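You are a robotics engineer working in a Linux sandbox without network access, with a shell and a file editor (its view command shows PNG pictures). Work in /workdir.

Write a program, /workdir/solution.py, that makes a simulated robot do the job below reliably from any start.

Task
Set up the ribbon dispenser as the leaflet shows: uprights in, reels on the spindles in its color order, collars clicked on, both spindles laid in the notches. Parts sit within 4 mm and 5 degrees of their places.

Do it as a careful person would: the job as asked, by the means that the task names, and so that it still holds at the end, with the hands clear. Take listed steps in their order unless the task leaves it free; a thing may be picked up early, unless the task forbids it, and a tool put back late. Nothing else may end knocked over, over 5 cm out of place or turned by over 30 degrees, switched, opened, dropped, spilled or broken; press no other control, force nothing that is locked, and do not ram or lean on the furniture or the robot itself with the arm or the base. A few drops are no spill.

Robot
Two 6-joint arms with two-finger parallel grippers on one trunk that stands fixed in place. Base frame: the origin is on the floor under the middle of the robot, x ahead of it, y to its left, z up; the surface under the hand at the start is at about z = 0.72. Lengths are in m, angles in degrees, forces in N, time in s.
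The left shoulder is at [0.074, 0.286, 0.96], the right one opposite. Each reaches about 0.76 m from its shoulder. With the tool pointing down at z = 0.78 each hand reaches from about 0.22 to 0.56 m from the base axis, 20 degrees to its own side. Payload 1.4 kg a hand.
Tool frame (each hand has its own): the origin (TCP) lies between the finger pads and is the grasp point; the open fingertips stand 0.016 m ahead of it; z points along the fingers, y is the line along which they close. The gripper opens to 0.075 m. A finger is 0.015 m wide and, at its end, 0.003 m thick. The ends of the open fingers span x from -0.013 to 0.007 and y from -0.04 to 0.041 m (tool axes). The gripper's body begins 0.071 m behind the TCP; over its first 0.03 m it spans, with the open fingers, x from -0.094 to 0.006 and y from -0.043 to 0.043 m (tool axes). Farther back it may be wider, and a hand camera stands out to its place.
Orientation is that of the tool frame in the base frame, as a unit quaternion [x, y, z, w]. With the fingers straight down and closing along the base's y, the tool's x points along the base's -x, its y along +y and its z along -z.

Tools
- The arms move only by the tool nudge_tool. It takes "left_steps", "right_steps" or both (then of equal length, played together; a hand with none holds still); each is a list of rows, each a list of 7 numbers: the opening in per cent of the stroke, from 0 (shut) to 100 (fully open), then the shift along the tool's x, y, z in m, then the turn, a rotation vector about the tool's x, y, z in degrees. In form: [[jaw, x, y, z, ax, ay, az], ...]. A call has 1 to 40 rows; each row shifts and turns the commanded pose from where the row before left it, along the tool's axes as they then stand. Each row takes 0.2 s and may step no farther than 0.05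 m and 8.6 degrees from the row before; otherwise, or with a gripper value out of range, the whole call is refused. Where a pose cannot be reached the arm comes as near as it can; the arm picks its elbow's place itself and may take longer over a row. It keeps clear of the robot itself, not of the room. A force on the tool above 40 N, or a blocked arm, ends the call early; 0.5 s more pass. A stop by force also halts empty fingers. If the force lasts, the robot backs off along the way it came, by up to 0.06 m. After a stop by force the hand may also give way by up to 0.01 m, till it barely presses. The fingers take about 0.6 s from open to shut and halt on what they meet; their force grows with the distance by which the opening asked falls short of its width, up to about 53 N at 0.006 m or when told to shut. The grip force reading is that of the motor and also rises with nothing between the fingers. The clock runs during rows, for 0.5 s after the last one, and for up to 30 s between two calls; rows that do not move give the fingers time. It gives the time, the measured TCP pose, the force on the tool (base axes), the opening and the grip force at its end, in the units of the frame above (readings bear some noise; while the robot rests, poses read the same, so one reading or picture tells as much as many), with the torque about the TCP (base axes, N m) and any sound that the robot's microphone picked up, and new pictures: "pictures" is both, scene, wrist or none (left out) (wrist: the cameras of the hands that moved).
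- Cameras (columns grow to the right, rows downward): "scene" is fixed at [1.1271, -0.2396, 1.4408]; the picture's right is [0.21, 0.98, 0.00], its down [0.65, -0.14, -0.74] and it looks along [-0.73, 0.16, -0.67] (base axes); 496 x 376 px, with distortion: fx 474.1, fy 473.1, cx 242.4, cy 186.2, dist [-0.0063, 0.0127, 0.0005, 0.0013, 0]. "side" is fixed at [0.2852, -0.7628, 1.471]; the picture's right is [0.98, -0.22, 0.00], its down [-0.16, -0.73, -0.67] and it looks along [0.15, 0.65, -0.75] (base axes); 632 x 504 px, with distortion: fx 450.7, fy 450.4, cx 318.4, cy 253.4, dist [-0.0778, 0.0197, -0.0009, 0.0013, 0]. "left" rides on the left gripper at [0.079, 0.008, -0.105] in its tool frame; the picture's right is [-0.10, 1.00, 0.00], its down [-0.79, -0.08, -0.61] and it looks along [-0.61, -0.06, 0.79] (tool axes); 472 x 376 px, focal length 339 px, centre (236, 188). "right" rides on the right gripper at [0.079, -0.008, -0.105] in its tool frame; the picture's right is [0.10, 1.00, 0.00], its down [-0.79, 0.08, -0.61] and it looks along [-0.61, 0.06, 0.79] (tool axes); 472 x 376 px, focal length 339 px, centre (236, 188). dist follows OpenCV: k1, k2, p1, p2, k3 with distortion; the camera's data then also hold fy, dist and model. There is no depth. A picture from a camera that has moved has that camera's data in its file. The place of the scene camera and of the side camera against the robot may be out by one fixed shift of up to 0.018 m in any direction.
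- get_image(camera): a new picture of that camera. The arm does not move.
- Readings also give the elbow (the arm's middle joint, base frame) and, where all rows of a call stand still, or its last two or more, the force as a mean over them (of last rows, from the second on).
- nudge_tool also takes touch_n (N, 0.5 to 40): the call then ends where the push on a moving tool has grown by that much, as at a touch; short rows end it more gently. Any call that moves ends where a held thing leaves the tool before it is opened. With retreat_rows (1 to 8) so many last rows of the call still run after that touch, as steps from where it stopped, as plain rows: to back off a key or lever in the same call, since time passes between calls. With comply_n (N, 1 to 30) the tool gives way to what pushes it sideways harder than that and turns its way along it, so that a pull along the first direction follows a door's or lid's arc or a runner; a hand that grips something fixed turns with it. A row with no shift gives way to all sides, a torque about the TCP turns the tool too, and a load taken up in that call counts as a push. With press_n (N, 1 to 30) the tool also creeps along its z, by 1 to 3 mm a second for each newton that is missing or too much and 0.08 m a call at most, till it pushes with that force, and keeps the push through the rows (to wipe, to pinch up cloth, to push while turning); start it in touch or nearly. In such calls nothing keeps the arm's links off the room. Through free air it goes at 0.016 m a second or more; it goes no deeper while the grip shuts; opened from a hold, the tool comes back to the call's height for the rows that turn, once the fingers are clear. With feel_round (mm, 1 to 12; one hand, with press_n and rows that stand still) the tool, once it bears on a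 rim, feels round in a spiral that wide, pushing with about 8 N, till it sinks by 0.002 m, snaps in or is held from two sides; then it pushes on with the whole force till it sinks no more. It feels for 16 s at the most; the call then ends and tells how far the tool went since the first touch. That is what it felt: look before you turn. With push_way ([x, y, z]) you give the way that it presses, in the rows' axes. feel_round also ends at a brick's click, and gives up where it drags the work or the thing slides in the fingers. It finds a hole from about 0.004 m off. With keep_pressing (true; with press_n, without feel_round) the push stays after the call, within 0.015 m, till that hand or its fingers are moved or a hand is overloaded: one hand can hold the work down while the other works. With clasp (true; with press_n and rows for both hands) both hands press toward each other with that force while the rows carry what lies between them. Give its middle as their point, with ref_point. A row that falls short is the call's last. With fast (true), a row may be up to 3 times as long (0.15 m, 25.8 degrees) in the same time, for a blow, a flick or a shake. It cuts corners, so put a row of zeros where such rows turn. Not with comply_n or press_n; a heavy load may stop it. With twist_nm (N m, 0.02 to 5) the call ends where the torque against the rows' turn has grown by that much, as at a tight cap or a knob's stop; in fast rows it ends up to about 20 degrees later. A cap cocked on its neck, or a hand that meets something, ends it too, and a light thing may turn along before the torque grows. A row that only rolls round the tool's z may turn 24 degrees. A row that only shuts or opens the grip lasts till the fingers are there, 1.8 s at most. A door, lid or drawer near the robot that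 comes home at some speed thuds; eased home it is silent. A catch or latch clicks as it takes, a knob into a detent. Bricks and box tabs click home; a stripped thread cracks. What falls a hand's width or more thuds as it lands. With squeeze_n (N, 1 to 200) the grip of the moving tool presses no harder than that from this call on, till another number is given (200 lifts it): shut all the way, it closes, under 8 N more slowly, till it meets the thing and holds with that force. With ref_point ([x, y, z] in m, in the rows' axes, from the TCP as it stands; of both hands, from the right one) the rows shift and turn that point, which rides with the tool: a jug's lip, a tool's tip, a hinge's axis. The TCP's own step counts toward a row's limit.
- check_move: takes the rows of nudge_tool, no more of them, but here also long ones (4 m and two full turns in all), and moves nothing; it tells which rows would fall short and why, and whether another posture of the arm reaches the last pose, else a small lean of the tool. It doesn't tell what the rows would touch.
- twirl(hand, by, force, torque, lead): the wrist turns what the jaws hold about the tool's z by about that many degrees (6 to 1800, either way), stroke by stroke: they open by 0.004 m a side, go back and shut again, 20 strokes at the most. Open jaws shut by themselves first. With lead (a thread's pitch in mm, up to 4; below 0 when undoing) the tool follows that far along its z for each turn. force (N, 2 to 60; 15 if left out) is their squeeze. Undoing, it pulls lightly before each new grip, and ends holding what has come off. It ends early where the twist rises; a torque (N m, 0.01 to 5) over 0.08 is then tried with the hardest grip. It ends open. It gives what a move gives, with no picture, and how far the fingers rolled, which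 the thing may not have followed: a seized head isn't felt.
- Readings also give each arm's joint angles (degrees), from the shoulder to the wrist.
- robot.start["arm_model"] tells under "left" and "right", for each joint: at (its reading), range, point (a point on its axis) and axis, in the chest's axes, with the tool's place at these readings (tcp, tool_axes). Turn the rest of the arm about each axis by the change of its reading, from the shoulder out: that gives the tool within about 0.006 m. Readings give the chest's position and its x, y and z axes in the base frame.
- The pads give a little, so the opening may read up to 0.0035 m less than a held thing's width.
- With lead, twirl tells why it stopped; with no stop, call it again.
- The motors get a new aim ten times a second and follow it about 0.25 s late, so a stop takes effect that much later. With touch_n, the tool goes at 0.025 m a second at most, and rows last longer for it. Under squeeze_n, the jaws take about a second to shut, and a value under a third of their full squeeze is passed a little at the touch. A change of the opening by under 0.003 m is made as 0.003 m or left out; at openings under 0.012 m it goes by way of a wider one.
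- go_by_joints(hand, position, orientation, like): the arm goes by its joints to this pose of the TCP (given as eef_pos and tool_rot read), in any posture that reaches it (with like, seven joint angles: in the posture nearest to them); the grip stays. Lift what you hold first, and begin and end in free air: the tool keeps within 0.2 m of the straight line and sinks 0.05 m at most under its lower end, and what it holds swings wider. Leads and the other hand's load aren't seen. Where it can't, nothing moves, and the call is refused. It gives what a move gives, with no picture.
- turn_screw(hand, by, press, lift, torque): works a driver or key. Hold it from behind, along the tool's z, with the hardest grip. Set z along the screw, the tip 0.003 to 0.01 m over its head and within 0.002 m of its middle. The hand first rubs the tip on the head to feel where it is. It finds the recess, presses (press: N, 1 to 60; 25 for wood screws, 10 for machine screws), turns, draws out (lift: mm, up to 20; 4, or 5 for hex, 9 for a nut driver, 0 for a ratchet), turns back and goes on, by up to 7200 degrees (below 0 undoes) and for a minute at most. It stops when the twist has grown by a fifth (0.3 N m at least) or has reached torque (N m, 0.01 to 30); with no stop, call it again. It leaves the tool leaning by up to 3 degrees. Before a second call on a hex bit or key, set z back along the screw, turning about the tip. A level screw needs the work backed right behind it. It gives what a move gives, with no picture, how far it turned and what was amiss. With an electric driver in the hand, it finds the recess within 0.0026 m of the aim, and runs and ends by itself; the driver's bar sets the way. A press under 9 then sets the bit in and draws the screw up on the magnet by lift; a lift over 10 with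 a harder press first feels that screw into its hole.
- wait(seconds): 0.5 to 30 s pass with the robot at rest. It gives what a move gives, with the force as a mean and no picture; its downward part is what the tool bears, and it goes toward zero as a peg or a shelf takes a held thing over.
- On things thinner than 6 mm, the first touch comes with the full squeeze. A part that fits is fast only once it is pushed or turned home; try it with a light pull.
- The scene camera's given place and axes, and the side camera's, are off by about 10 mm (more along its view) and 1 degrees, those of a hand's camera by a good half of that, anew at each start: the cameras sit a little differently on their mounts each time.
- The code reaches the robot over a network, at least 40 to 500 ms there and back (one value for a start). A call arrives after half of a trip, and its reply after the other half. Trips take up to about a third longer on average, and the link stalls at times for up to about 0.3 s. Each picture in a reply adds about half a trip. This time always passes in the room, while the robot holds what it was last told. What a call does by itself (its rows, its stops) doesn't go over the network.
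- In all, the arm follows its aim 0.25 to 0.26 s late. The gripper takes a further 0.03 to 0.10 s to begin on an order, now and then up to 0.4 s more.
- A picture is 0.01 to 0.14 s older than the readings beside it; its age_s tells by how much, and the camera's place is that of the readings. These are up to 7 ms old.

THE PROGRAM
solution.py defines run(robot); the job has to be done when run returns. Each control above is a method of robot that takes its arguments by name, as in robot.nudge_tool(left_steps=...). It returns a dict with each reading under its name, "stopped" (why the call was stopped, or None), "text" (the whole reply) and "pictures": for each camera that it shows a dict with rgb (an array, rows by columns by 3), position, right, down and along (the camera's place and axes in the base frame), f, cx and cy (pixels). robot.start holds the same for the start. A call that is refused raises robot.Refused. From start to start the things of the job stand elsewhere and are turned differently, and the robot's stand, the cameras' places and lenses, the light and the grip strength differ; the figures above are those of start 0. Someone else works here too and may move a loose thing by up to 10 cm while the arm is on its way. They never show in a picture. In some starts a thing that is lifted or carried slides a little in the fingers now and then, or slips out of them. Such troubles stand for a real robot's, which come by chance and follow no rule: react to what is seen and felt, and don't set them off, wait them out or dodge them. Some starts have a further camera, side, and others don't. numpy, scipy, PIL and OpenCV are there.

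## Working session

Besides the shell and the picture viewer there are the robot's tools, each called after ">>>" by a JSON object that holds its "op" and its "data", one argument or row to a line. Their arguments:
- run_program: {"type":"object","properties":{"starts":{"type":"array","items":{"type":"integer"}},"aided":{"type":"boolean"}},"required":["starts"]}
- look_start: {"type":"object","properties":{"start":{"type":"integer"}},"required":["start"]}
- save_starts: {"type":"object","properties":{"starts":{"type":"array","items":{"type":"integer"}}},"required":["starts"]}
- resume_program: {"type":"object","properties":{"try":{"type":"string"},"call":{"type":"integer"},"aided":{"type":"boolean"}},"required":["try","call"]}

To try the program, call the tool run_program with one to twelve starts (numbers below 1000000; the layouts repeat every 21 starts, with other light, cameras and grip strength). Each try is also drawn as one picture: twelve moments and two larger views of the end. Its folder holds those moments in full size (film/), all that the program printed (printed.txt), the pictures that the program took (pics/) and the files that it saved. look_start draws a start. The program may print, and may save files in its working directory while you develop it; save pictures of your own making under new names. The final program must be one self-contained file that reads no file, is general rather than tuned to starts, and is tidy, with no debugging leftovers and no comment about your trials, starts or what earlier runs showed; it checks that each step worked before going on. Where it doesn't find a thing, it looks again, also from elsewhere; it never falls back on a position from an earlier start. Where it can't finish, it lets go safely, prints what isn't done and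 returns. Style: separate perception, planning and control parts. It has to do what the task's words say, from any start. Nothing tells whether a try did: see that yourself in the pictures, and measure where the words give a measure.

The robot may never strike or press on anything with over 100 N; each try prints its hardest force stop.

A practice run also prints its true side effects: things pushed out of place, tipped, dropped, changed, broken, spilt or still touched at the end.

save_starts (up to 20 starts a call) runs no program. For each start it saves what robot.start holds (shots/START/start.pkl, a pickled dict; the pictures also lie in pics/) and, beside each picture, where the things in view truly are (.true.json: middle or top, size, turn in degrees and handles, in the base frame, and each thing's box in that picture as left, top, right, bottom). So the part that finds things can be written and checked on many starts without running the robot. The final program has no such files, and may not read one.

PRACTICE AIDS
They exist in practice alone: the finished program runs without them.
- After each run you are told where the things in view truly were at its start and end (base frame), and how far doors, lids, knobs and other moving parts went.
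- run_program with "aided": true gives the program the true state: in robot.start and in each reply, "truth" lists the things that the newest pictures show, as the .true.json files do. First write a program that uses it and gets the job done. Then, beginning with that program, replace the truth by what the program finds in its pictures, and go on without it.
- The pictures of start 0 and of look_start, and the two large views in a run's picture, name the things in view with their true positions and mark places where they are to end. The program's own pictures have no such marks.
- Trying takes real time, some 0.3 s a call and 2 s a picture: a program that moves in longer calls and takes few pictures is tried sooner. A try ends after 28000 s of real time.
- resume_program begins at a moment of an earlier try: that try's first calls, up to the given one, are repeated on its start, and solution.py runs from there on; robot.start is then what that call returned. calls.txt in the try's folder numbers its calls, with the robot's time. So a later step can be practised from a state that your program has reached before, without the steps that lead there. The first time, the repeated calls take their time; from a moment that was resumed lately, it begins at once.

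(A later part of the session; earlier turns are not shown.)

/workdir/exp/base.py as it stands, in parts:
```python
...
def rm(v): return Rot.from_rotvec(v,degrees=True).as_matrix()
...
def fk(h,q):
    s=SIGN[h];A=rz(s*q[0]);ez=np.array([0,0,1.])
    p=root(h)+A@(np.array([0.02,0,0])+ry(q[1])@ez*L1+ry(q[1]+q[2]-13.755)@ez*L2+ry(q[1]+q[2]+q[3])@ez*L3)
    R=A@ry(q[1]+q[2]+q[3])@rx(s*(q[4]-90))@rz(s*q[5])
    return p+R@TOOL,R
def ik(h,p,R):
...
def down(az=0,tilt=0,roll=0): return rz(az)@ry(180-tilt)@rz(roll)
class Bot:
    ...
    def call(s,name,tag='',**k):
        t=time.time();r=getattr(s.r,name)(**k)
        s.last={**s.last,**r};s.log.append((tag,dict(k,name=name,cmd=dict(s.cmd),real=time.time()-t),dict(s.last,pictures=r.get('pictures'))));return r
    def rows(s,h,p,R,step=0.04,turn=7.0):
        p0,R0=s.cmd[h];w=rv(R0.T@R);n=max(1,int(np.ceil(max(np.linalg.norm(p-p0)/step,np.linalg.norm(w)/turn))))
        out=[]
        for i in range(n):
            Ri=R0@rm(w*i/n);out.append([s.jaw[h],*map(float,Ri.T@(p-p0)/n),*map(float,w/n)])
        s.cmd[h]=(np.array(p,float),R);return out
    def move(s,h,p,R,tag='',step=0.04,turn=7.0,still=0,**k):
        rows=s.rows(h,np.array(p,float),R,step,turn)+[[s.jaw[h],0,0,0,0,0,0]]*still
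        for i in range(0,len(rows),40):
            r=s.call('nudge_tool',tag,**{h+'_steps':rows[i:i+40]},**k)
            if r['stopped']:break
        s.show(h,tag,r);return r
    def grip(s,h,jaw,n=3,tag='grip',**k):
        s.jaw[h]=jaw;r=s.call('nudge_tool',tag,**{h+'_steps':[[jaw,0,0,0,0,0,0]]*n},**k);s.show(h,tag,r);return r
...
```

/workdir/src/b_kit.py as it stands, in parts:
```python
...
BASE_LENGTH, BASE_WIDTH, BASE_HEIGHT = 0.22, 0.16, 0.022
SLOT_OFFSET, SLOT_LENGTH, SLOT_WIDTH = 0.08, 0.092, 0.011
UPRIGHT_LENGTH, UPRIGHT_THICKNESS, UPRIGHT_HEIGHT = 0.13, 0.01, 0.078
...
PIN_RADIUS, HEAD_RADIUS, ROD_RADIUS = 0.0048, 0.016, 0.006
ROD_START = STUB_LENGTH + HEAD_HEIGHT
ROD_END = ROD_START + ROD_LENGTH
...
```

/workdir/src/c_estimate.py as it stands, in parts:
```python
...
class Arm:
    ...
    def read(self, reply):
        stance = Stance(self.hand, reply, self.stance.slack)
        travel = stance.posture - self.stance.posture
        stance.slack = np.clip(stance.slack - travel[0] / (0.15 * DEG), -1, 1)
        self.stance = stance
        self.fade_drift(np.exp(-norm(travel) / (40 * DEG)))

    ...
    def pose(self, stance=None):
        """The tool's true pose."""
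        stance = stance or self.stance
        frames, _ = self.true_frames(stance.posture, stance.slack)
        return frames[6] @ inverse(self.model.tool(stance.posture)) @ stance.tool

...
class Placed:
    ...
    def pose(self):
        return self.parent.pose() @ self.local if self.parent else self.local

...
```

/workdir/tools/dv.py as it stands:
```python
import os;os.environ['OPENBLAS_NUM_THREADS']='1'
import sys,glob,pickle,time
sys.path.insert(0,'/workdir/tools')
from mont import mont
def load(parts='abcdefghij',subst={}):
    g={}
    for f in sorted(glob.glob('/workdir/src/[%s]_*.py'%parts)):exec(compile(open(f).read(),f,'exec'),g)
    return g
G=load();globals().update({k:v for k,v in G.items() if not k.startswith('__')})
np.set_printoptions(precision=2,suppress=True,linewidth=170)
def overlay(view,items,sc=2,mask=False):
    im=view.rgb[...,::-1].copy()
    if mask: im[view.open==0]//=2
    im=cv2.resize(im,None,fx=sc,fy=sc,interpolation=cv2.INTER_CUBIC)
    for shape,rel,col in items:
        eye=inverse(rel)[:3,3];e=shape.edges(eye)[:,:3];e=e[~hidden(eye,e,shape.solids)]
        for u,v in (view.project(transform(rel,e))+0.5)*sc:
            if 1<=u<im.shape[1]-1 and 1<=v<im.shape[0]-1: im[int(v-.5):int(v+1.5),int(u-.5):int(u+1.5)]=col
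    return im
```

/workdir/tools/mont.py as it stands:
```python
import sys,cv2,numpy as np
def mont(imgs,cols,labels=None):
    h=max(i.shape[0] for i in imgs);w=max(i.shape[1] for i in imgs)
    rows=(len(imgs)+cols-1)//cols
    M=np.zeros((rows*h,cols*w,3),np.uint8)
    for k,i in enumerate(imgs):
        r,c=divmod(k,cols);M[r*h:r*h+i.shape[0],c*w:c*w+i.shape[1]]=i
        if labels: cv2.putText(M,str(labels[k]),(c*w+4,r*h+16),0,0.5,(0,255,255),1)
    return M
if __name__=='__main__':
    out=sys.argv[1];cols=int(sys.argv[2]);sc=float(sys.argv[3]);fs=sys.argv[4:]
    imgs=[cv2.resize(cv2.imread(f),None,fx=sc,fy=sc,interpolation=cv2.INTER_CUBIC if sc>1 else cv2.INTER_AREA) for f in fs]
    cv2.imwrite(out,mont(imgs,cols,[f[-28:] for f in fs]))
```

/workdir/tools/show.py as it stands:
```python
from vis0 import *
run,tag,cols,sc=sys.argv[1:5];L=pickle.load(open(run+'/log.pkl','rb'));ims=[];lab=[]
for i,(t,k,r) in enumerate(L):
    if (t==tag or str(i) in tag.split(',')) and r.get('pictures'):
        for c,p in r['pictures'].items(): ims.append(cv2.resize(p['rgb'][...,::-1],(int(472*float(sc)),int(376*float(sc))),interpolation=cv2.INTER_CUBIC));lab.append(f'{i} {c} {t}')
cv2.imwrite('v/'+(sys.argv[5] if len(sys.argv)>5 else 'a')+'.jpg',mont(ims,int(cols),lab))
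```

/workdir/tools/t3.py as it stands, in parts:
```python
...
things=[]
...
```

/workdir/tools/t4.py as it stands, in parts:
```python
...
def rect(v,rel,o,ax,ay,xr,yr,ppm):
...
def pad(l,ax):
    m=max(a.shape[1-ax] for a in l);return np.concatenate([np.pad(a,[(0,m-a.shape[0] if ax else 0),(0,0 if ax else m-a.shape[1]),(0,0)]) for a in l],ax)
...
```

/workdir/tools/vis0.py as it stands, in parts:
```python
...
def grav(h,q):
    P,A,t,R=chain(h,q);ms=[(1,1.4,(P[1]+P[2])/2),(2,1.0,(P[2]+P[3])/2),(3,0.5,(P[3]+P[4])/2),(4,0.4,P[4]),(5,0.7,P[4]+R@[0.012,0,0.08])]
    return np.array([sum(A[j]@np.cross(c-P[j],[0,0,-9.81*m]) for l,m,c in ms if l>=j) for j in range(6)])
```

View /workdir/v/a.jpg

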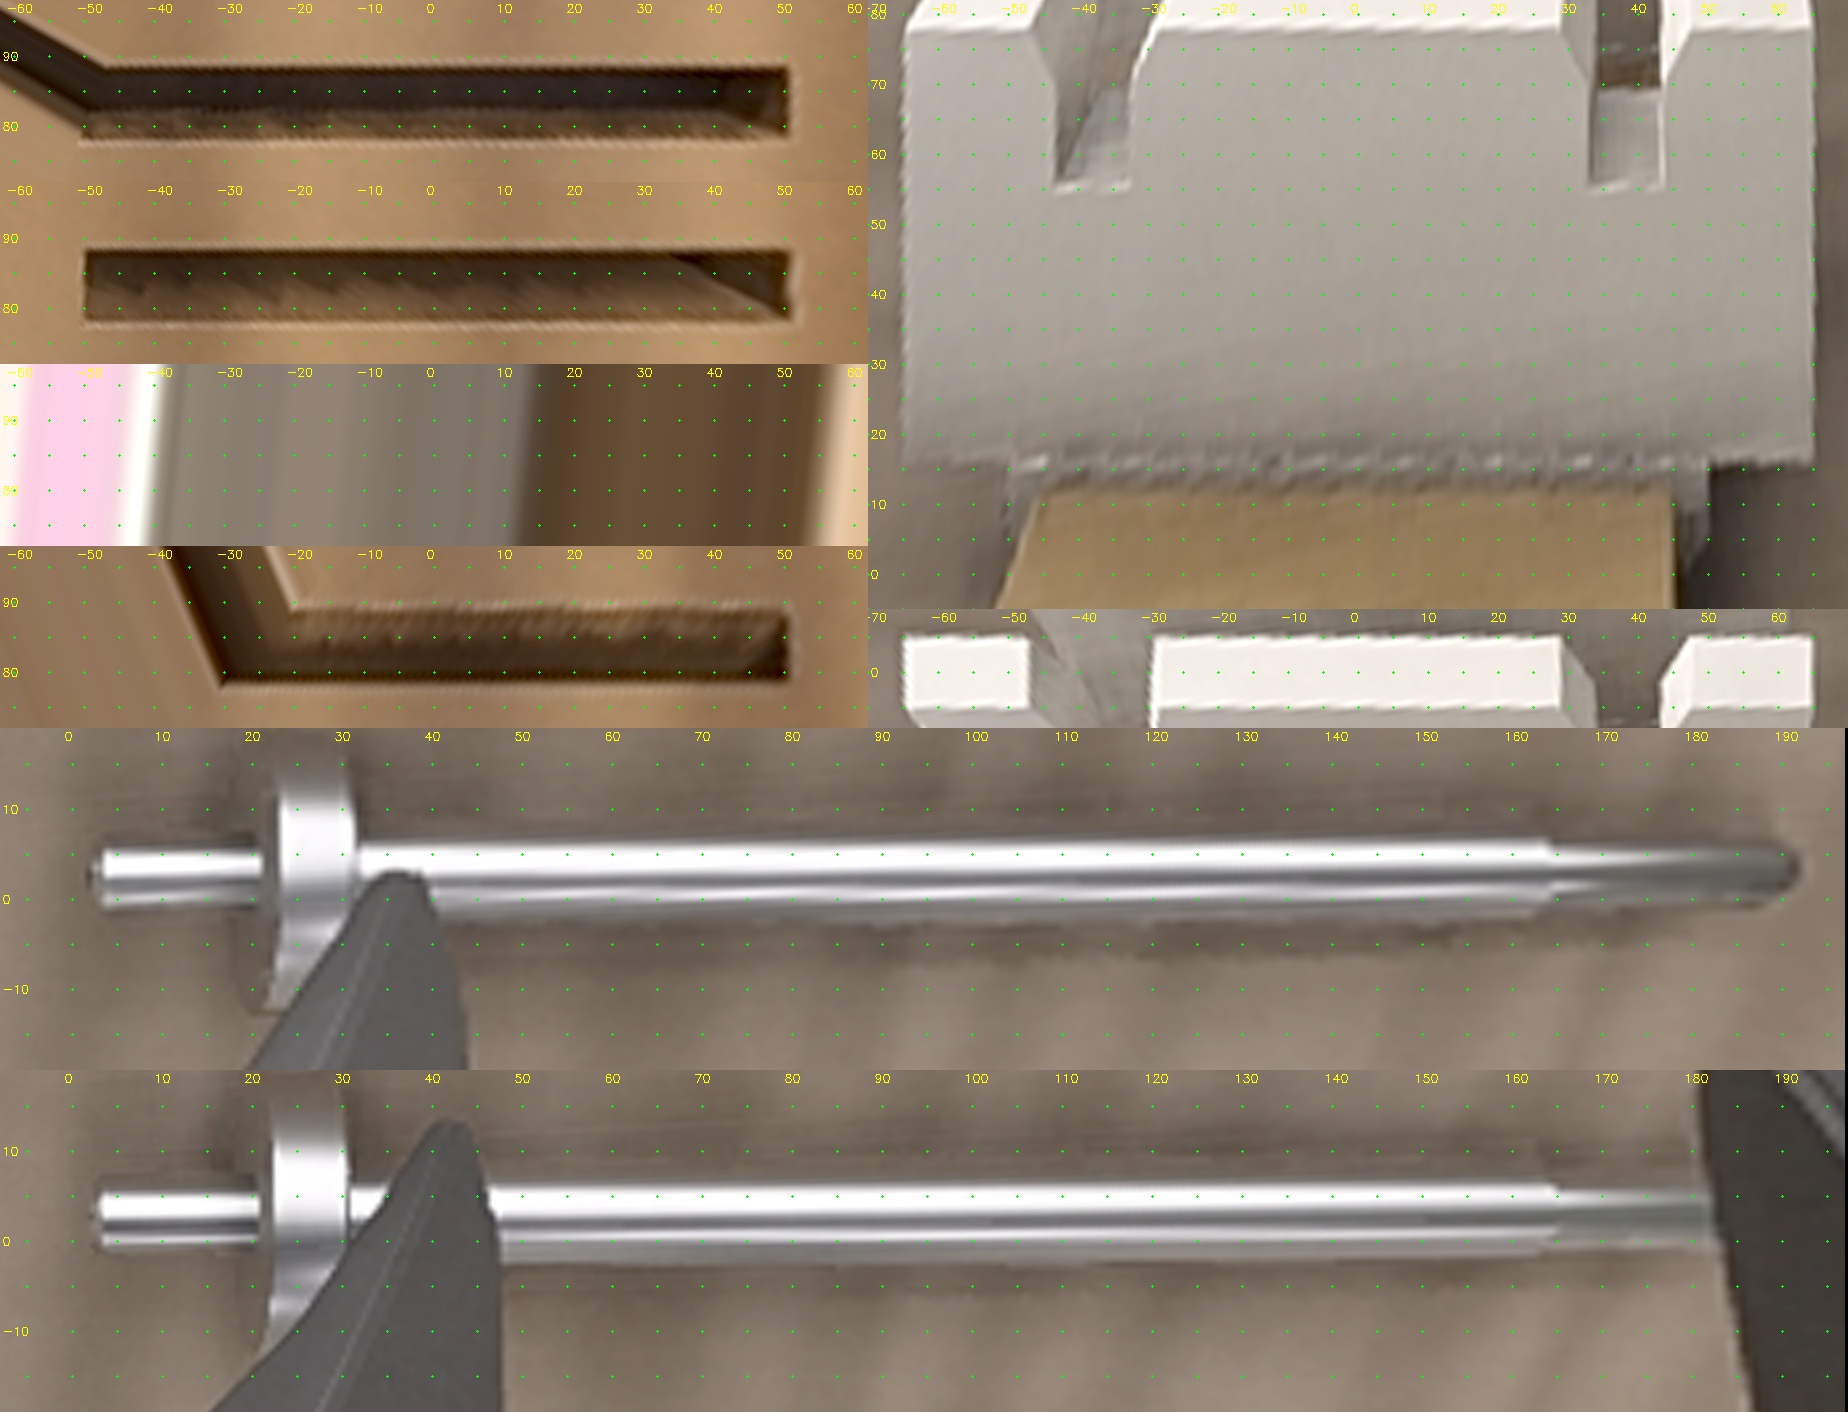

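```bash
cd /workdir/tools && cat > t5.py <<'E'
exec(open('t4.py').read().split('A=[]')[0]);exec('def pad'+open('t4.py').read().split('def pad')[1].split('cv2.imwrite')[0])
A=[]
for i in (4,7,9,5):
    A.append(rect(views[i],inverse(views[i].fixed),[420,230,747.5],-Y,X,(-50,50),(-50,50),4.5))
B=[]
for i in (9,10,13,14):
    B.append(rect(views[i],inverse(views[i].fixed),[540,230,747.5],-Y,X,(-50,50),(-50,50),4.5))
C=[rect(views[8],inverse(views[8].fixed)@things[1].pose(),[0,0,z],X,Y,(-55,55),(-30,10),5.5) for z in (-6,0,14)]
D=[cv2.resize(views[6].rgb[0:160,120:320,::-1],None,fx=3,fy=3,interpolation=cv2.INTER_CUBIC),cv2.resize(views[7].rgb[10:170,170:370,::-1],None,fx=3,fy=3,interpolation=cv2.INTER_CUBIC),cv2.resize(views[9].rgb[45:105,190:250,::-1]*2,None,fx=8,fy=8,interpolation=cv2.INTER_CUBIC)]
cv2.imwrite('/workdir/v/a.jpg',pad([pad(A,1),pad(B,1),pad(C,1),pad(D,1)],0))
E
python3 t5.py
```

```text
[array([ 0.  , -0.55, -0.13, -4.22,  0.22, -1.18]), array([ 0.07, -0.57, -0.12, -0.81,  0.24,  1.44])]
```

View /workdir/v/a.jpg

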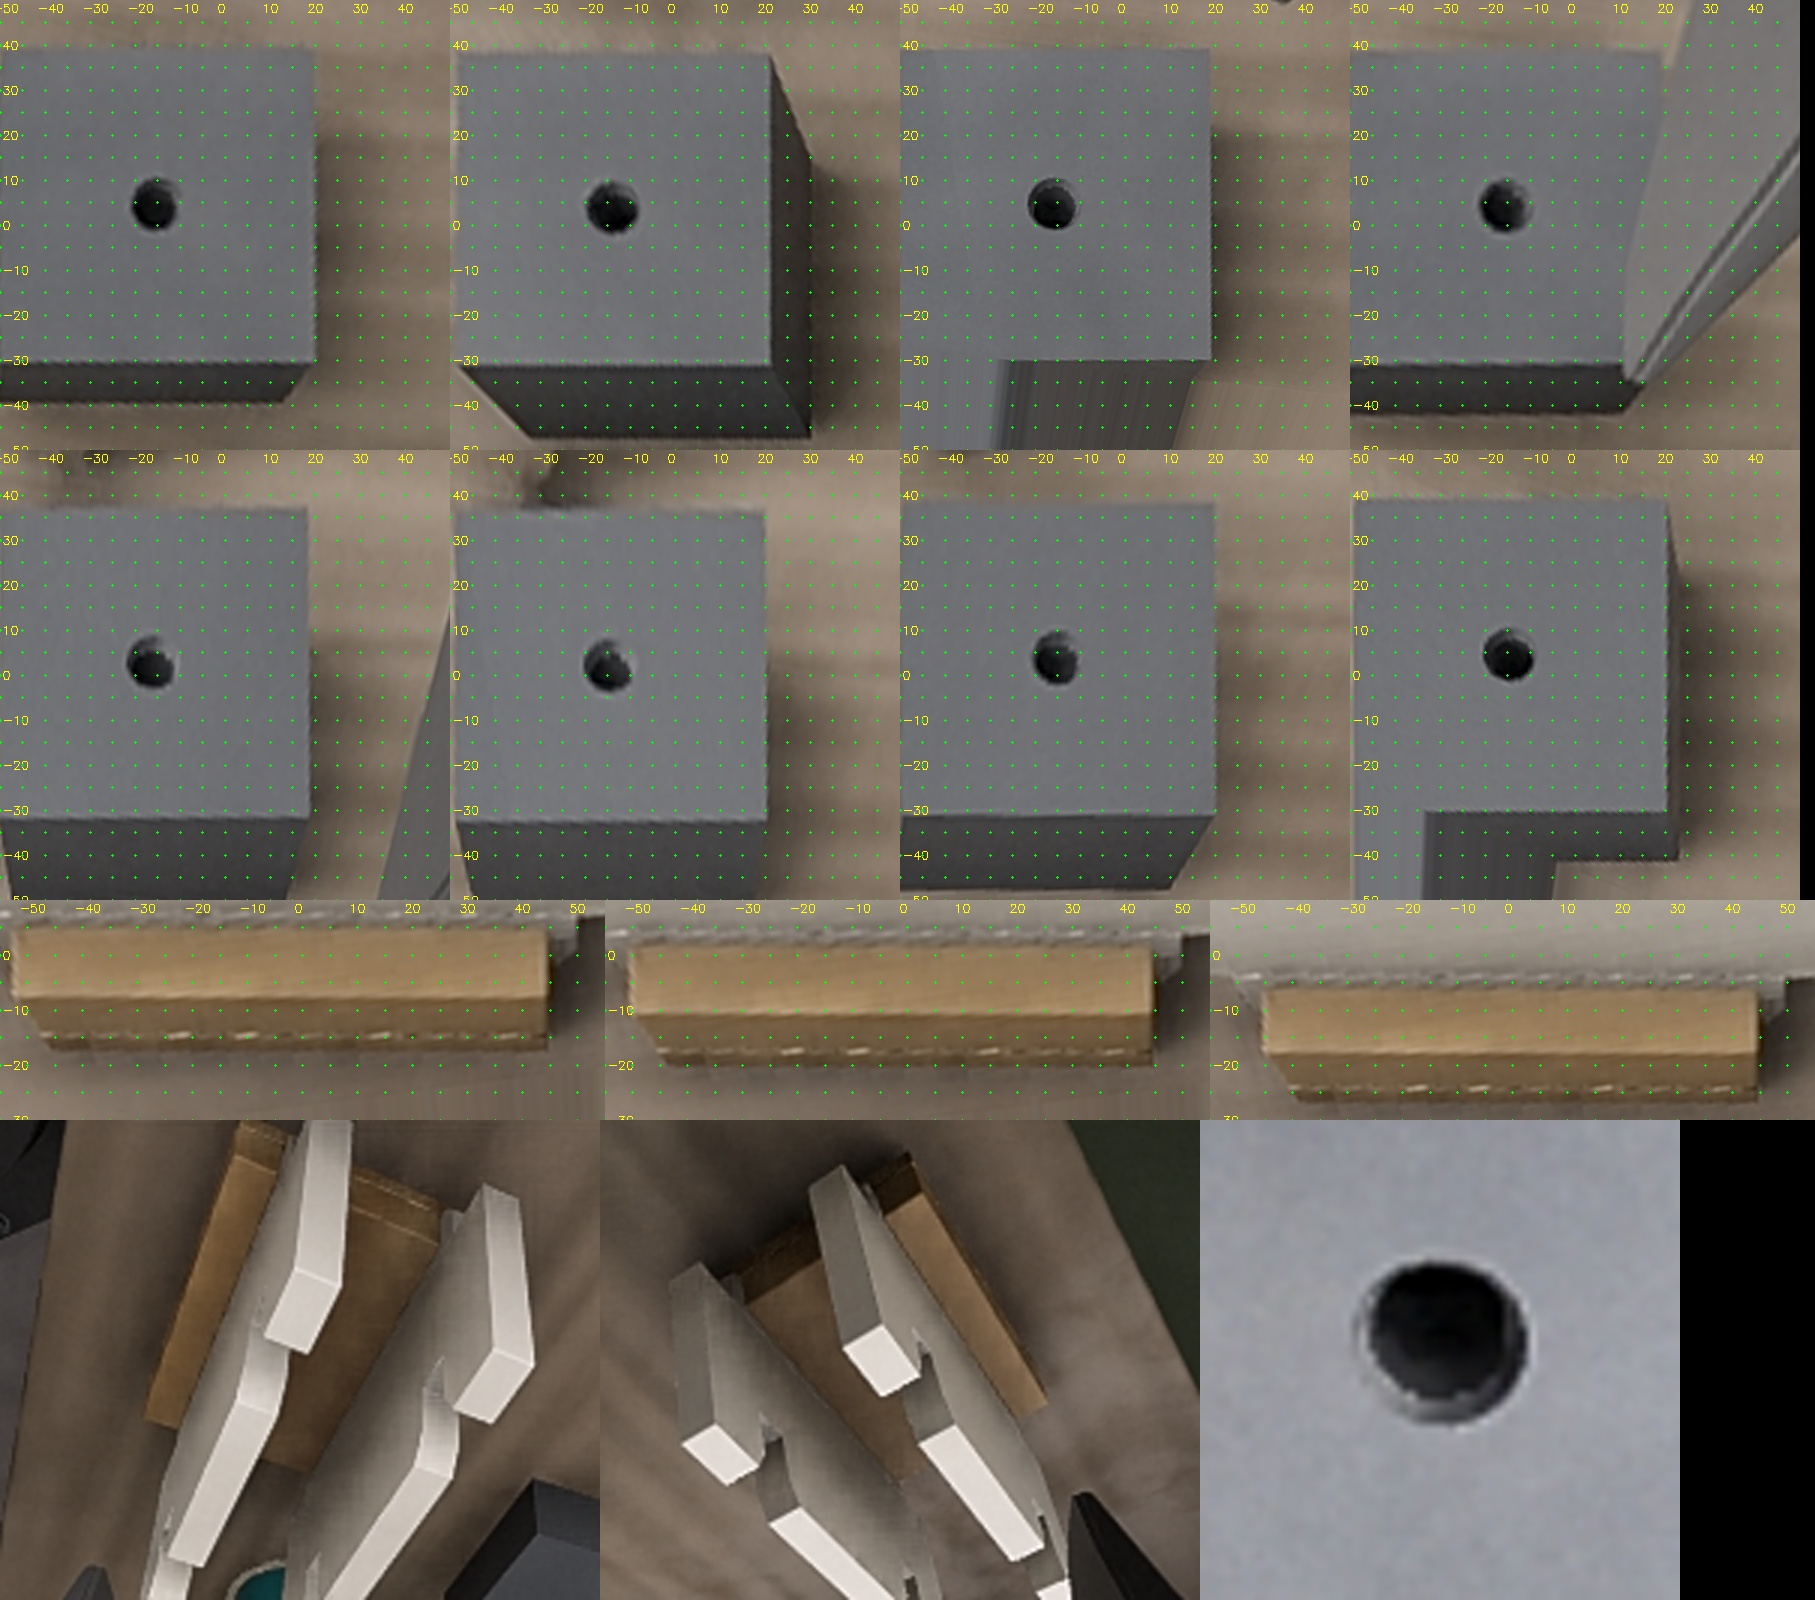

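```bash
cd /workdir && python3 - <<'E'
s=open('src/b_kit.py').read()
a=s.index('SLOT_OFFSET, SLOT_LENGTH');b=s.index('ROD_START =')
s=s[:a]+'''SLOT_OFFSET, SLOT_LENGTH, SLOT_WIDTH = 0.0835, 0.101, 0.0106
UPRIGHT_LENGTH, UPRIGHT_THICKNESS, UPRIGHT_HEIGHT = 0.13, 0.01, 0.078
TENON_LENGTH, TENON_HEIGHT = 0.1, 0.016
NOTCH_OFFSET, NOTCH_WIDTH, NOTCH_DEPTH, NOTCH_MOUTH, NOTCH_FLARE = 0.038, 0.0104, 0.023, 0.0183, 0.008
RACK_LENGTH, RACK_WIDTH, RACK_PITCH, RACK_FLOOR, RACK_HEIGHT = 0.09, 0.08, 0.044, 0.006, 0.02
STAND_SIDE, STAND_HEIGHT, STAND_BORE = 0.07, 0.0265, 0.0055
REEL_RADIUS, REEL_HEIGHT, REEL_BORE, LABEL_INNER, LABEL_OUTER = 0.029, 0.026, 0.0076, 0.013, 0.025
COLLAR_RADIUS, COLLAR_HEIGHT, COLLAR_BORE = 0.015, 0.012, 0.005
SPINDLE_LENGTH, STUB_LENGTH, HEAD_HEIGHT, ROD_LENGTH = 0.189, 0.0193, 0.008, 0.134
PIN_RADIUS, HEAD_RADIUS, ROD_RADIUS = 0.004, 0.016, 0.005
'''+s[b:]
open('src/b_kit.py','w').write(s)
E
cd tools && cat > t6.py <<'E'
from vis0 import *
np.set_printoptions(precision=2,suppress=True,linewidth=170)
for run,h in (('005_start20','right'),('005_start4','right'),('006_start3','left'),('004_start0','right')):
    L=pickle.load(open(f'/workdir/runs/{run}/log.pkl','rb'));rows=[];prev=None
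    for tag,k,r in L[1:]:
        if h+'_steps' not in k: continue
        p,R=k['cmd'][h];qc=ik(h,p,R)
        if qc is None: break
        st=[s for s in k[h+'_steps'] if any(s[1:])]
        if not st: continue
        s=np.array(st[-1]);R0=R@rm(s[4:]).T;q0=ik(h,p-R0@s[1:4],R0)
        if q0 is None: continue
        rows.append(np.r_[qc-q0,np.delete(r[h+'_joint angles'],2)-qc,grav(h,qc)])
    A=np.array(rows);print(run,len(A))
    for j in range(6):
        o=[]
        for lo,hi in ((-20,-3),(-3,-1),(-1,-.3),(.3,1),(1,3),(3,20)):
            m=(A[:,j]>lo)&(A[:,j]<hi);o.append('%5.2f±%.2f(%2d)'%(A[m,6+j].mean(),A[m,6+j].std(),m.sum()) if m.any() else ' '*14)
        print('  J',j,*o)
E
python3 t6.py
```

```text
005_start20 70
  J 0  0.00±0.28(13) -0.02±0.13( 9) -0.02±0.10( 4) -0.25±0.18(11) -0.29±0.24(14) -0.05±0.20(12)
  J 1  0.27±0.33( 8)  0.19±0.33(13)  0.17±0.16( 7) -0.39±0.18( 4) -0.53±0.28(16) -0.40±0.41(18)
  J 2  0.42±0.54(23)  0.14±0.31( 9) -0.10±0.25( 2)  0.00±0.25( 9) -0.08±0.52( 9) -0.29±0.40(16)
  J 3  0.48±0.22( 8)  0.33±0.39(12)  0.29±0.33( 6) -0.10±0.24(13) -0.19±0.26(15) -0.33±0.35(12)
  J 4  0.27±0.18( 8)  0.15±0.17(12)  0.18±0.19( 8) -0.33±0.14(11) -0.21±0.16(14) -0.30±0.21(12)
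  J 5  0.16±0.27(26)  0.32±0.26(10) -0.09±0.00( 1)                -0.03±0.32(10) -0.21±0.29(22)
005_start4 70
  J 0  0.10±0.21(13) -0.06±0.18( 9) -0.07±0.10( 4) -0.32±0.24(12) -0.31±0.19(14) -0.13±0.17(12)
  J 1  0.31±0.19( 8)  0.22±0.31(13)  0.13±0.34( 7) -0.26±0.11( 4) -0.36±0.27(16) -0.32±0.36(18)
  J 2  0.23±0.53(23)  0.44±0.46( 9)  0.35±0.00( 2)  0.02±0.39( 9) -0.06±0.36( 9) -0.21±0.25(16)
  J 3  0.40±0.26( 8)  0.13±0.45(12)  0.32±0.13( 6) -0.26±0.18(13) -0.28±0.30(15) -0.11±0.27(12)
  J 4  0.28±0.16( 8)  0.22±0.16(12)  0.28±0.13( 8) -0.32±0.19(11) -0.37±0.12(14) -0.32±0.16(12)
  J 5  0.29±0.20(26)  0.29±0.19(10) -0.19±0.00( 1)                -0.15±0.31(10) -0.27±0.26(22)
006_start3 16
  J 0  3.26±3.23( 2) -1.13±1.43( 4) -4.90±0.00( 1)  4.19±0.00( 1) -2.16±1.65( 5) -2.36±2.14( 2)
  J 1  4.26±2.65( 4)  1.92±0.20( 2)                -0.25±0.07( 2)  1.44±2.84( 3)  4.46±4.69( 5)
  J 2 -6.31±5.57( 3)  0.21±0.41( 2) -0.43±0.00( 1) -1.53±1.15( 3) -4.64±3.88( 4) -3.90±2.59( 3)
  J 3 -0.89±2.91( 3) -0.79±5.31( 3)                -0.43±0.30( 4)  0.74±0.29( 2)  1.77±2.58( 4)
  J 4  9.20±4.42( 2)  0.25±0.00( 1)  1.55±1.35( 2)  4.06±0.53( 2)                10.08±0.00( 1)
  J 5  6.71±6.85( 5)  7.54±0.00( 1)  6.45±0.55( 2)  3.26±3.42( 2)  5.57±0.00( 1)  3.59±2.72( 4)
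004_start0 25
  J 0                                0.13±0.05( 2) -0.15±0.10( 3)                              
  J 1                                0.47±0.16( 6) -0.18±0.07( 6) -0.14±0.00( 1)               
  J 2                                0.29±0.12( 7) -0.25±0.10( 6)                              
  J 3                 0.09±0.00( 1)                                                            
  J 4                                                                                          
  J 5  0.48±0.00( 1)                 0.28±0.10( 2) -0.32±0.00( 2)                              
```

```bash
cd /workdir && cat > exp/e4.py <<'E'
def main(b):
    b.show=lambda *a:0
    h='left';b.jaw[h]=0
    b.move('right',[0.36,-0.25,0.97],down(0,5),'park')
    b.move(h,[0.47,0.45,0.80],down(20,25),'park')
    q0=ik(h,*b.cmd[h])
    def jm(q,tag,n=1,**k):
        rows=[];qa=ik(h,*b.cmd[h])
        for i in range(n): rows+=b.rows(h,*fk(h,qa+(q-qa)*(i+1)/n))
        return b.call('nudge_tool',tag,left_steps=rows,**k)
    for d in list(np.arange(.2,1.7,.2))+list(np.arange(1.4,-1.3,-.2))+list(np.arange(-1,.9,.2)): jm(q0+d,'hyst')
    for n in (1,2,4,8):
        for d in (4,0,-4,0): jm(q0+d*np.array([1,.5,-1,1,1,1]),'speed%d'%n,n)
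    b.call('wait','wait',seconds=2)
    r=b.r.check_move(left_steps=[[0,0,0,0.01,0,0,0]]);print(r)
    def resync(): b.cmd[h]=b.pose(h)
    for t in (3,8):
        b.move(h,[0.47,0.45,0.76],down(20,25),'above',step=.01)
        r=b.move(h,[0.47,0.45,0.70],down(20,25),'touch',step=.005,touch_n=t);print(r['stopped'])
        if r['stopped']:resync()
        b.grip(h,0,2,'still')
        b.move(h,[0.47,0.45,0.76],down(20,25),'above',step=.005)
    b.move(h,[0.47,0.45,0.745],down(20,25),'above',step=.005)
    way=list(b.cmd[h][1].T@[0,0,-1.])
    r=b.grip(h,0,10,'press',press_n=6,push_way=way);print(r['text'][:330],r.keys());resync()
    b.grip(h,0,2,'still')
    b.move(h,[0.47,0.45,0.76],down(20,25),'above',step=.005)
    b.move(h,[0.47,0.45,0.745],down(20,25),'above',step=.005)
    r=b.grip(h,0,10,'feel',press_n=6,push_way=way,feel_round=3);print(r['stopped'],r['text'][:330],r.keys());resync()
    b.grip(h,0,2,'still')
    b.move(h,[0.47,0.45,0.76],down(20,25),'above',step=.005)
    b.move(h,[0.43,0.32,0.80],down(0,10),'above',step=.02)
    b.move(h,[0.42,0.32,0.748],down(0,10),'above',step=.01)
    r=b.move(h,[0.42,0.255,0.748],down(0,10),'push',step=.005,touch_n=15,pictures='wrist');print(r['stopped'])
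E
cat exp/base.py exp/e4.py > solution.py
```

```text
(no output)
```

>>> {"op": "run_program", "data": {
  "starts": [3]
}}

```text
start 3: the program ran to its end; ended at 120 s after 71 calls; force stops 0; side effects: rr foot is still touched; picture: runs/007_start3/film.png
truly, at the start (base frame, m): ribbon dispenser base middle [0.5, 0.03, 0.731], turned -90.0 degrees; notched upright middle [0.277, 0.314, 0.765], turned -92.0 degrees; notched upright middle [0.321, 0.313, 0.765], turned -92.0 degrees; ribbon spindle middle [0.553, 0.369, 0.731], turned 87.0 degrees; satin reel middle [0.289, 0.024, 0.733], turned -151.0 degrees; satin reel middle [0.435, -0.131, 0.733], turned 175.0 degrees; satin reel middle [0.656, 0.055, 0.733], turned -73.0 degrees; satin reel middle [0.299, -0.074, 0.733], turned -17.0 degrees; satin reel middle [0.654, -0.192, 0.733], turned 176.0 degrees; ribbon spindle middle [0.653, 0.198, 0.731], turned 17.0 degrees; satin reel middle [0.651, -0.051, 0.733], turned 142.0 degrees; satin reel middle [0.284, -0.367, 0.733], turned 157.0 degrees; satin reel middle [0.41, -0.228, 0.733], turned -19.0 degrees; satin reel middle [0.339, 0.178, 0.733], turned 173.0 degrees; satin reel middle [0.262, -0.192, 0.733], turned -111.0 degrees; spindle collar middle [0.331, -0.221, 0.726], turned -101.0 degrees
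truly, at the end (base frame, m): ribbon dispenser base middle [0.5, 0.03, 0.731], turned -90.0 degrees; notched upright middle [0.277, 0.314, 0.765], turned -92.0 degrees; notched upright middle [0.321, 0.313, 0.765], turned -92.0 degrees; ribbon spindle middle [0.553, 0.369, 0.731], turned 87.0 degrees; satin reel middle [0.289, 0.024, 0.733], turned -151.0 degrees; satin reel middle [0.435, -0.131, 0.733], turned 175.0 degrees; satin reel middle [0.656, 0.055, 0.733], turned -73.0 degrees; satin reel middle [0.299, -0.074, 0.733], turned -17.0 degrees; satin reel middle [0.654, -0.192, 0.733], turned 176.0 degrees; ribbon spindle middle [0.653, 0.198, 0.731], turned 17.0 degrees; satin reel middle [0.651, -0.051, 0.733], turned 142.0 degrees; satin reel middle [0.284, -0.367, 0.733], turned 157.0 degrees; satin reel middle [0.41, -0.228, 0.733], turned -19.0 degrees; satin reel middle [0.339, 0.178, 0.733], turned 173.0 degrees; satin reel middle [0.262, -0.192, 0.733], turned -111.0 degrees; spindle collar middle [0.331, -0.221, 0.726], turned -101.0 degrees
{'stopped': None, 'text': 'every row is in reach', 'every row is in reach': '', 'pictures': {}}
stopped in row 2 (left hand): the force on the tool changed by as much as was asked; the commanded pose now lies on the row's line, as far along as the tool got
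stopped in row 11 (left hand): the force on the tool changed by as much as was asked; the commanded pose now lies on the row's line, as far along as the tool got
clock: 85.0
left_eef_pos: [0.4716, 0.4503, 0.729]
left_tool_rot: [-0.17, 0.961, 0.039, 0.216]
left_ft_force: [-3.1, -1.2, 6.8]
left_mean force: [-3.02, -0.75, 5.31]
left_wrist_torque: [0.0, 0.01, -0.02]
left_width: 0.0
left_grip_force: 37.6
left_joint angles: [-20.0, 44.0, 0.0, 106.8, 3.8, 90.2, 0.0]
left_elbow: [0.251, 0.3702,  dict_keys(['stopped', 'text', 'clock', 'left_eef_pos', 'left_tool_rot', 'left_ft_force', 'left_mean force', 'left_wrist_torque', 'left_width', 'left_grip_force', 'left_joint angles', 'left_elbow', 'right_eef_pos', 'right_tool_rot', 'right_ft_force', 'right_mean force', 'right_wrist_torque', 'right_width', 'right_grip_force', 'right_joint angles', 'right_elbow', "left joints allow a turn about the tool's z of", 'chest position', 'chest axes', 'pictures'])
None clock: 108.2
left_eef_pos: [0.4684, 0.4502, 0.7286]
left_tool_rot: [-0.172, 0.958, 0.042, 0.226]
left_ft_force: [1.0, 0.3, 9.0]
left_mean force: [-4.53, -1.46, 9.71]
left_wrist_torque: [0.05, -0.06, 0.02]
left_width: 0.0
left_grip_force: 37.7
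left_joint angles: [-20.1, 43.1, 0.0, 109.3, 0.9, 90.2, 0.3]
left_elbow: [0.2479, 0.369 dict_keys(['stopped', 'text', 'clock', 'left_eef_pos', 'left_tool_rot', 'left_ft_force', 'left_mean force', 'left_wrist_torque', 'left_width', 'left_grip_force', 'left_joint angles', 'left_elbow', 'right_eef_pos', 'right_tool_rot', 'right_ft_force', 'right_mean force', 'right_wrist_torque', 'right_width', 'right_grip_force', 'right_joint angles', 'right_elbow', "left joints allow a turn about the tool's z of", 'the left tool went since the first touch', 'chest position', 'chest axes', 'pictures'])
None
```

```bash
cd /workdir/tools && cat > t7.py <<'E'
from vis0 import *
np.set_printoptions(precision=1,suppress=True,linewidth=190)
L=pickle.load(open(f'/workdir/runs/007_start3/log.pkl','rb'));h='left';q0=ik(h,*L[2][1]['cmd'][h])
for i,(tag,k,r) in enumerate(L[2:]):
    p,R=k['cmd'][h];qc=ik(h,p,R);q=np.delete(r[h+'_joint angles'],2)
    if tag=='hyst' and i%2: continue
    if tag[:4] in('hyst','spee'): print(tag,'%.1f'%(qc-q0)[0],q-qc,r[h+'_ft_force'])
    else: print(tag,r['clock'],(p*1e3),(np.array(r[h+'_eef_pos']))*1e3,q-qc,r[h+'_ft_force'],r.get('the left tool went since the first touch',''))
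E
python3 t7.py; cd ..; python3 tools/show.py runs/007_start3 push 1 1
```

```text
park 4.6 [470. 450. 800.] [467.1 450.4 800.9] [-0.1 -0.2 -0.   0.9  0.3 -0. ] [-4.8, -2.6, 1.4] 
hyst 0.4 [-0.1 -0.5  0.6 -0.5  0.1 -0.2] [-2.8, -1.1, 0.6]
hyst 0.8 [-0.2 -0.5  0.3 -0.1 -0.3 -0. ] [-1.4, -0.2, 1.2]
hyst 1.2 [-0.1 -0.5 -0.1 -0.  -0.1 -0.3] [-0.4, 0.0, 0.2]
hyst 1.6 [-0.2 -0.5 -0.   0.2 -0.4 -0.3] [-2.1, -0.7, 0.6]
hyst 1.2 [ 0.  -0.  -0.   0.5  0.   0.1] [-2.1, -1.2, -1.1]
hyst 0.8 [ 0.3  0.4 -0.1  0.1  0.2  0.1] [-4.3, -1.3, 0.4]
hyst 0.4 [0.2 0.5 0.1 0.3 0.1 0.4] [0.9, -1.2, -1.4]
hyst -0.0 [0.1 0.4 0.2 0.2 0.2 0.3] [0.2, 0.6, -0.4]
hyst -0.4 [ 0.   0.2  0.4 -0.   0.1  0.2] [1.0, 0.6, 0.0]
hyst -0.8 [0.3 0.6 0.2 0.1 0.3 0.2] [3.6, 1.4, 0.8]
hyst -1.2 [0.1 0.6 0.1 0.2 0.2 0.2] [0.4, -0.7, -0.8]
hyst -0.8 [ 0.   0.1  0.2 -0.2 -0.1 -0.2] [-3.9, -0.9, 0.3]
hyst -0.4 [ 0.  -0.3  0.2 -0.   0.  -0.1] [4.3, 2.3, -1.2]
hyst -0.0 [-0.2 -0.4  0.3 -0.3 -0.3 -0.3] [3.6, 2.0, 0.8]
hyst 0.4 [-0.2 -0.3 -0.  -0.  -0.2 -0.4] [-3.4, -0.7, 0.3]
hyst 0.8 [-0.2 -0.2  0.2 -0.2 -0.3 -0.2] [-0.3, 1.0, 0.1]
speed1 4.0 [ 0.  -0.2  0.3 -0.4 -0.2 -0.2] [-6.6, -1.5, 1.0]
speed1 -0.0 [ 0.1  0.4  0.3 -0.2  0.5  0.1] [8.1, 2.6, -2.1]
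speed1 -4.0 [ 0.1  0.1  0.4 -0.   0.4  0.1] [6.0, 3.0, -1.8]
speed1 -0.0 [ 0.  -0.6  0.8 -1.  -0.3 -0.3] [-7.1, -1.2, 1.8]
speed2 4.0 [ 0.  -0.3  0.3 -0.2 -0.1 -0. ] [-8.8, -1.6, 1.7]
speed2 -0.0 [ 0.3  0.3 -0.   0.6  0.5  0.3] [3.8, 0.9, -1.2]
speed2 -4.0 [0.4 0.4 0.1 0.1 0.4 0.2] [1.4, 1.5, 0.4]
speed2 -0.0 [-0.2 -0.4  0.4 -0.5 -0.2 -0.4] [-2.8, -0.8, 0.2]
speed4 4.0 [-0.1 -0.5  0.6 -0.5 -0.3 -0.1] [-6.7, -1.2, -0.2]
speed4 -0.0 [ 0.2  0.6 -0.2  0.6  0.3  0.3] [2.7, 1.1, -0.5]
speed4 -4.0 [ 0.3  0.6 -0.2  0.4  0.6  0.3] [2.1, 1.4, -0.7]
speed4 -0.0 [ 0.  -0.3  0.3 -0.3 -0.1 -0.1] [-3.4, -0.8, -0.5]
speed8 4.0 [-0.1 -0.4  0.6 -0.6 -0.3 -0.1] [-3.6, -0.3, 2.0]
speed8 -0.0 [ 0.3  0.7 -0.3  0.3  0.6  0.6] [1.9, 0.6, 0.5]
speed8 -4.0 [ 0.4  0.6 -0.5  0.6  0.7  0.4] [2.2, 1.0, -0.5]
speed8 -0.0 [-0.1 -0.3  0.5 -0.5 -0.4 -0.2] [-2.2, 0.1, 0.1]
wait 67.6 [470. 450. 800.] [470.4 450.2 801.5] [-0.1 -0.3  0.4 -0.5 -0.4 -0.2] [-0.9, -0.2, 0.0] 
above 69.6 [470. 450. 760.] [470.8 450.5 763.4] [-0.1 -0.5  0.   0.2 -0.3 -0.2] [1.0, 1.4, 2.5] 
touch 70.8 [470. 450. 700.] [469.3 450.2 761. ] [-0.2 -9.8 -0.1  9.8 -0.5 -0.2] [-0.5, 0.2, -0.6] 
still 72.0 [469.3 450.2 761. ] [468.9 450.3 761. ] [ 0.1 -0.   0.   0.   0.4  0.1] [-0.1, 0.5, -0.3] 
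above 73.1 [470. 450. 760.] [469.  450.3 761.1] [-0.1 -0.2  0.1  0.2 -0.1  0.1] [-1.3, -0.4, -1.0] 
above 74.1 [470. 450. 760.] [469.1 450.3 761.2] [-0.1 -0.2  0.1  0.2 -0.1  0.1] [-1.3, -0.1, -1.1] 
touch 77.1 [470. 450. 700.] [470.2 451.2 729.4] [-0.1 -4.7  0.   4.8  0.1  0.1] [1.1, 0.3, 1.5] 
still 78.3 [470.2 451.2 729.4] [470.2 451.2 729.4] [-0.   0.   0.1 -0.1 -0.1 -0.1] [-0.6, 0.9, 1.0] 
above 80.5 [470. 450. 760.] [469.5 449.7 755.2] [ 0.1  0.7  0.  -0.5  0.2  0.1] [0.9, 1.2, -3.1] 
above 82.2 [470. 450. 745.] [470.5 450.2 746.3] [ 0.1 -0.1 -0.1  0.2  0.1  0.1] [0.0, 0.2, 0.8] 
press 85.0 [470. 450. 745.] [471.6 450.3 729. ] [ 0.1  2.6  0.1 -3.   0.2  0.1] [-3.1, -1.2, 6.8] 
still 86.2 [471.6 450.3 729. ] [471.6 450.3 729.1] [ 0.  -0.  -0.1  0.   0.1 -0. ] [-3.5, -1.4, 7.0] 
above 88.5 [470. 450. 760.] [469.1 449.1 746.1] [ 0.1  2.   0.4 -2.3  0.1  0.1] [1.0, 1.2, -1.5] 
above 90.2 [470. 450. 745.] [468.9 448.7 736.2] [ 0.2  1.2  0.5 -1.6  0.2  0.1] [-0.4, 0.2, 0.9] 
feel 108.2 [470. 450. 745.] [468.4 450.2 728.6] [ 0.   1.7  2.6 -5.9  0.2  0.4] [1.0, 0.3, 9.0] [0.0001, 0.0, -0.0001]
still 109.5 [468.4 450.2 728.6] [468.3 450.3 728.4] [-0.1  0.1 -0.   0.  -0.1  0.1] [-4.2, -2.1, 9.7] [0.0001, 0.0, -0.0001]
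above 111.7 [470. 450. 760.] [459.6 446.9 736.9] [-0.1  2.9  0.9 -1.5 -0.2 -0.6] [-0.4, 0.0, -2.3] [0.0001, 0.0, -0.0001]
above 114.2 [430. 320. 800.] [420.5 320.1 782.4] [-0.2  2.3  1.  -1.  -0.5 -0.5] [-6.2, -0.7, -0.7] [0.0001, 0.0, -0.0001]
above 116.2 [420. 320. 748.] [411.  319.4 735. ] [-0.1  2.   0.5 -0.5 -0.5 -0.3] [-0.1, 0.5, 1.8] [0.0001, 0.0, -0.0001]
push 119.7 [420. 255. 748.] [410.3 258.6 735.1] [-0.3  1.7  1.  -0.9  0.  -0.5] [-2.7, 1.6, 1.2] [0.0001, 0.0, -0.0001]
```

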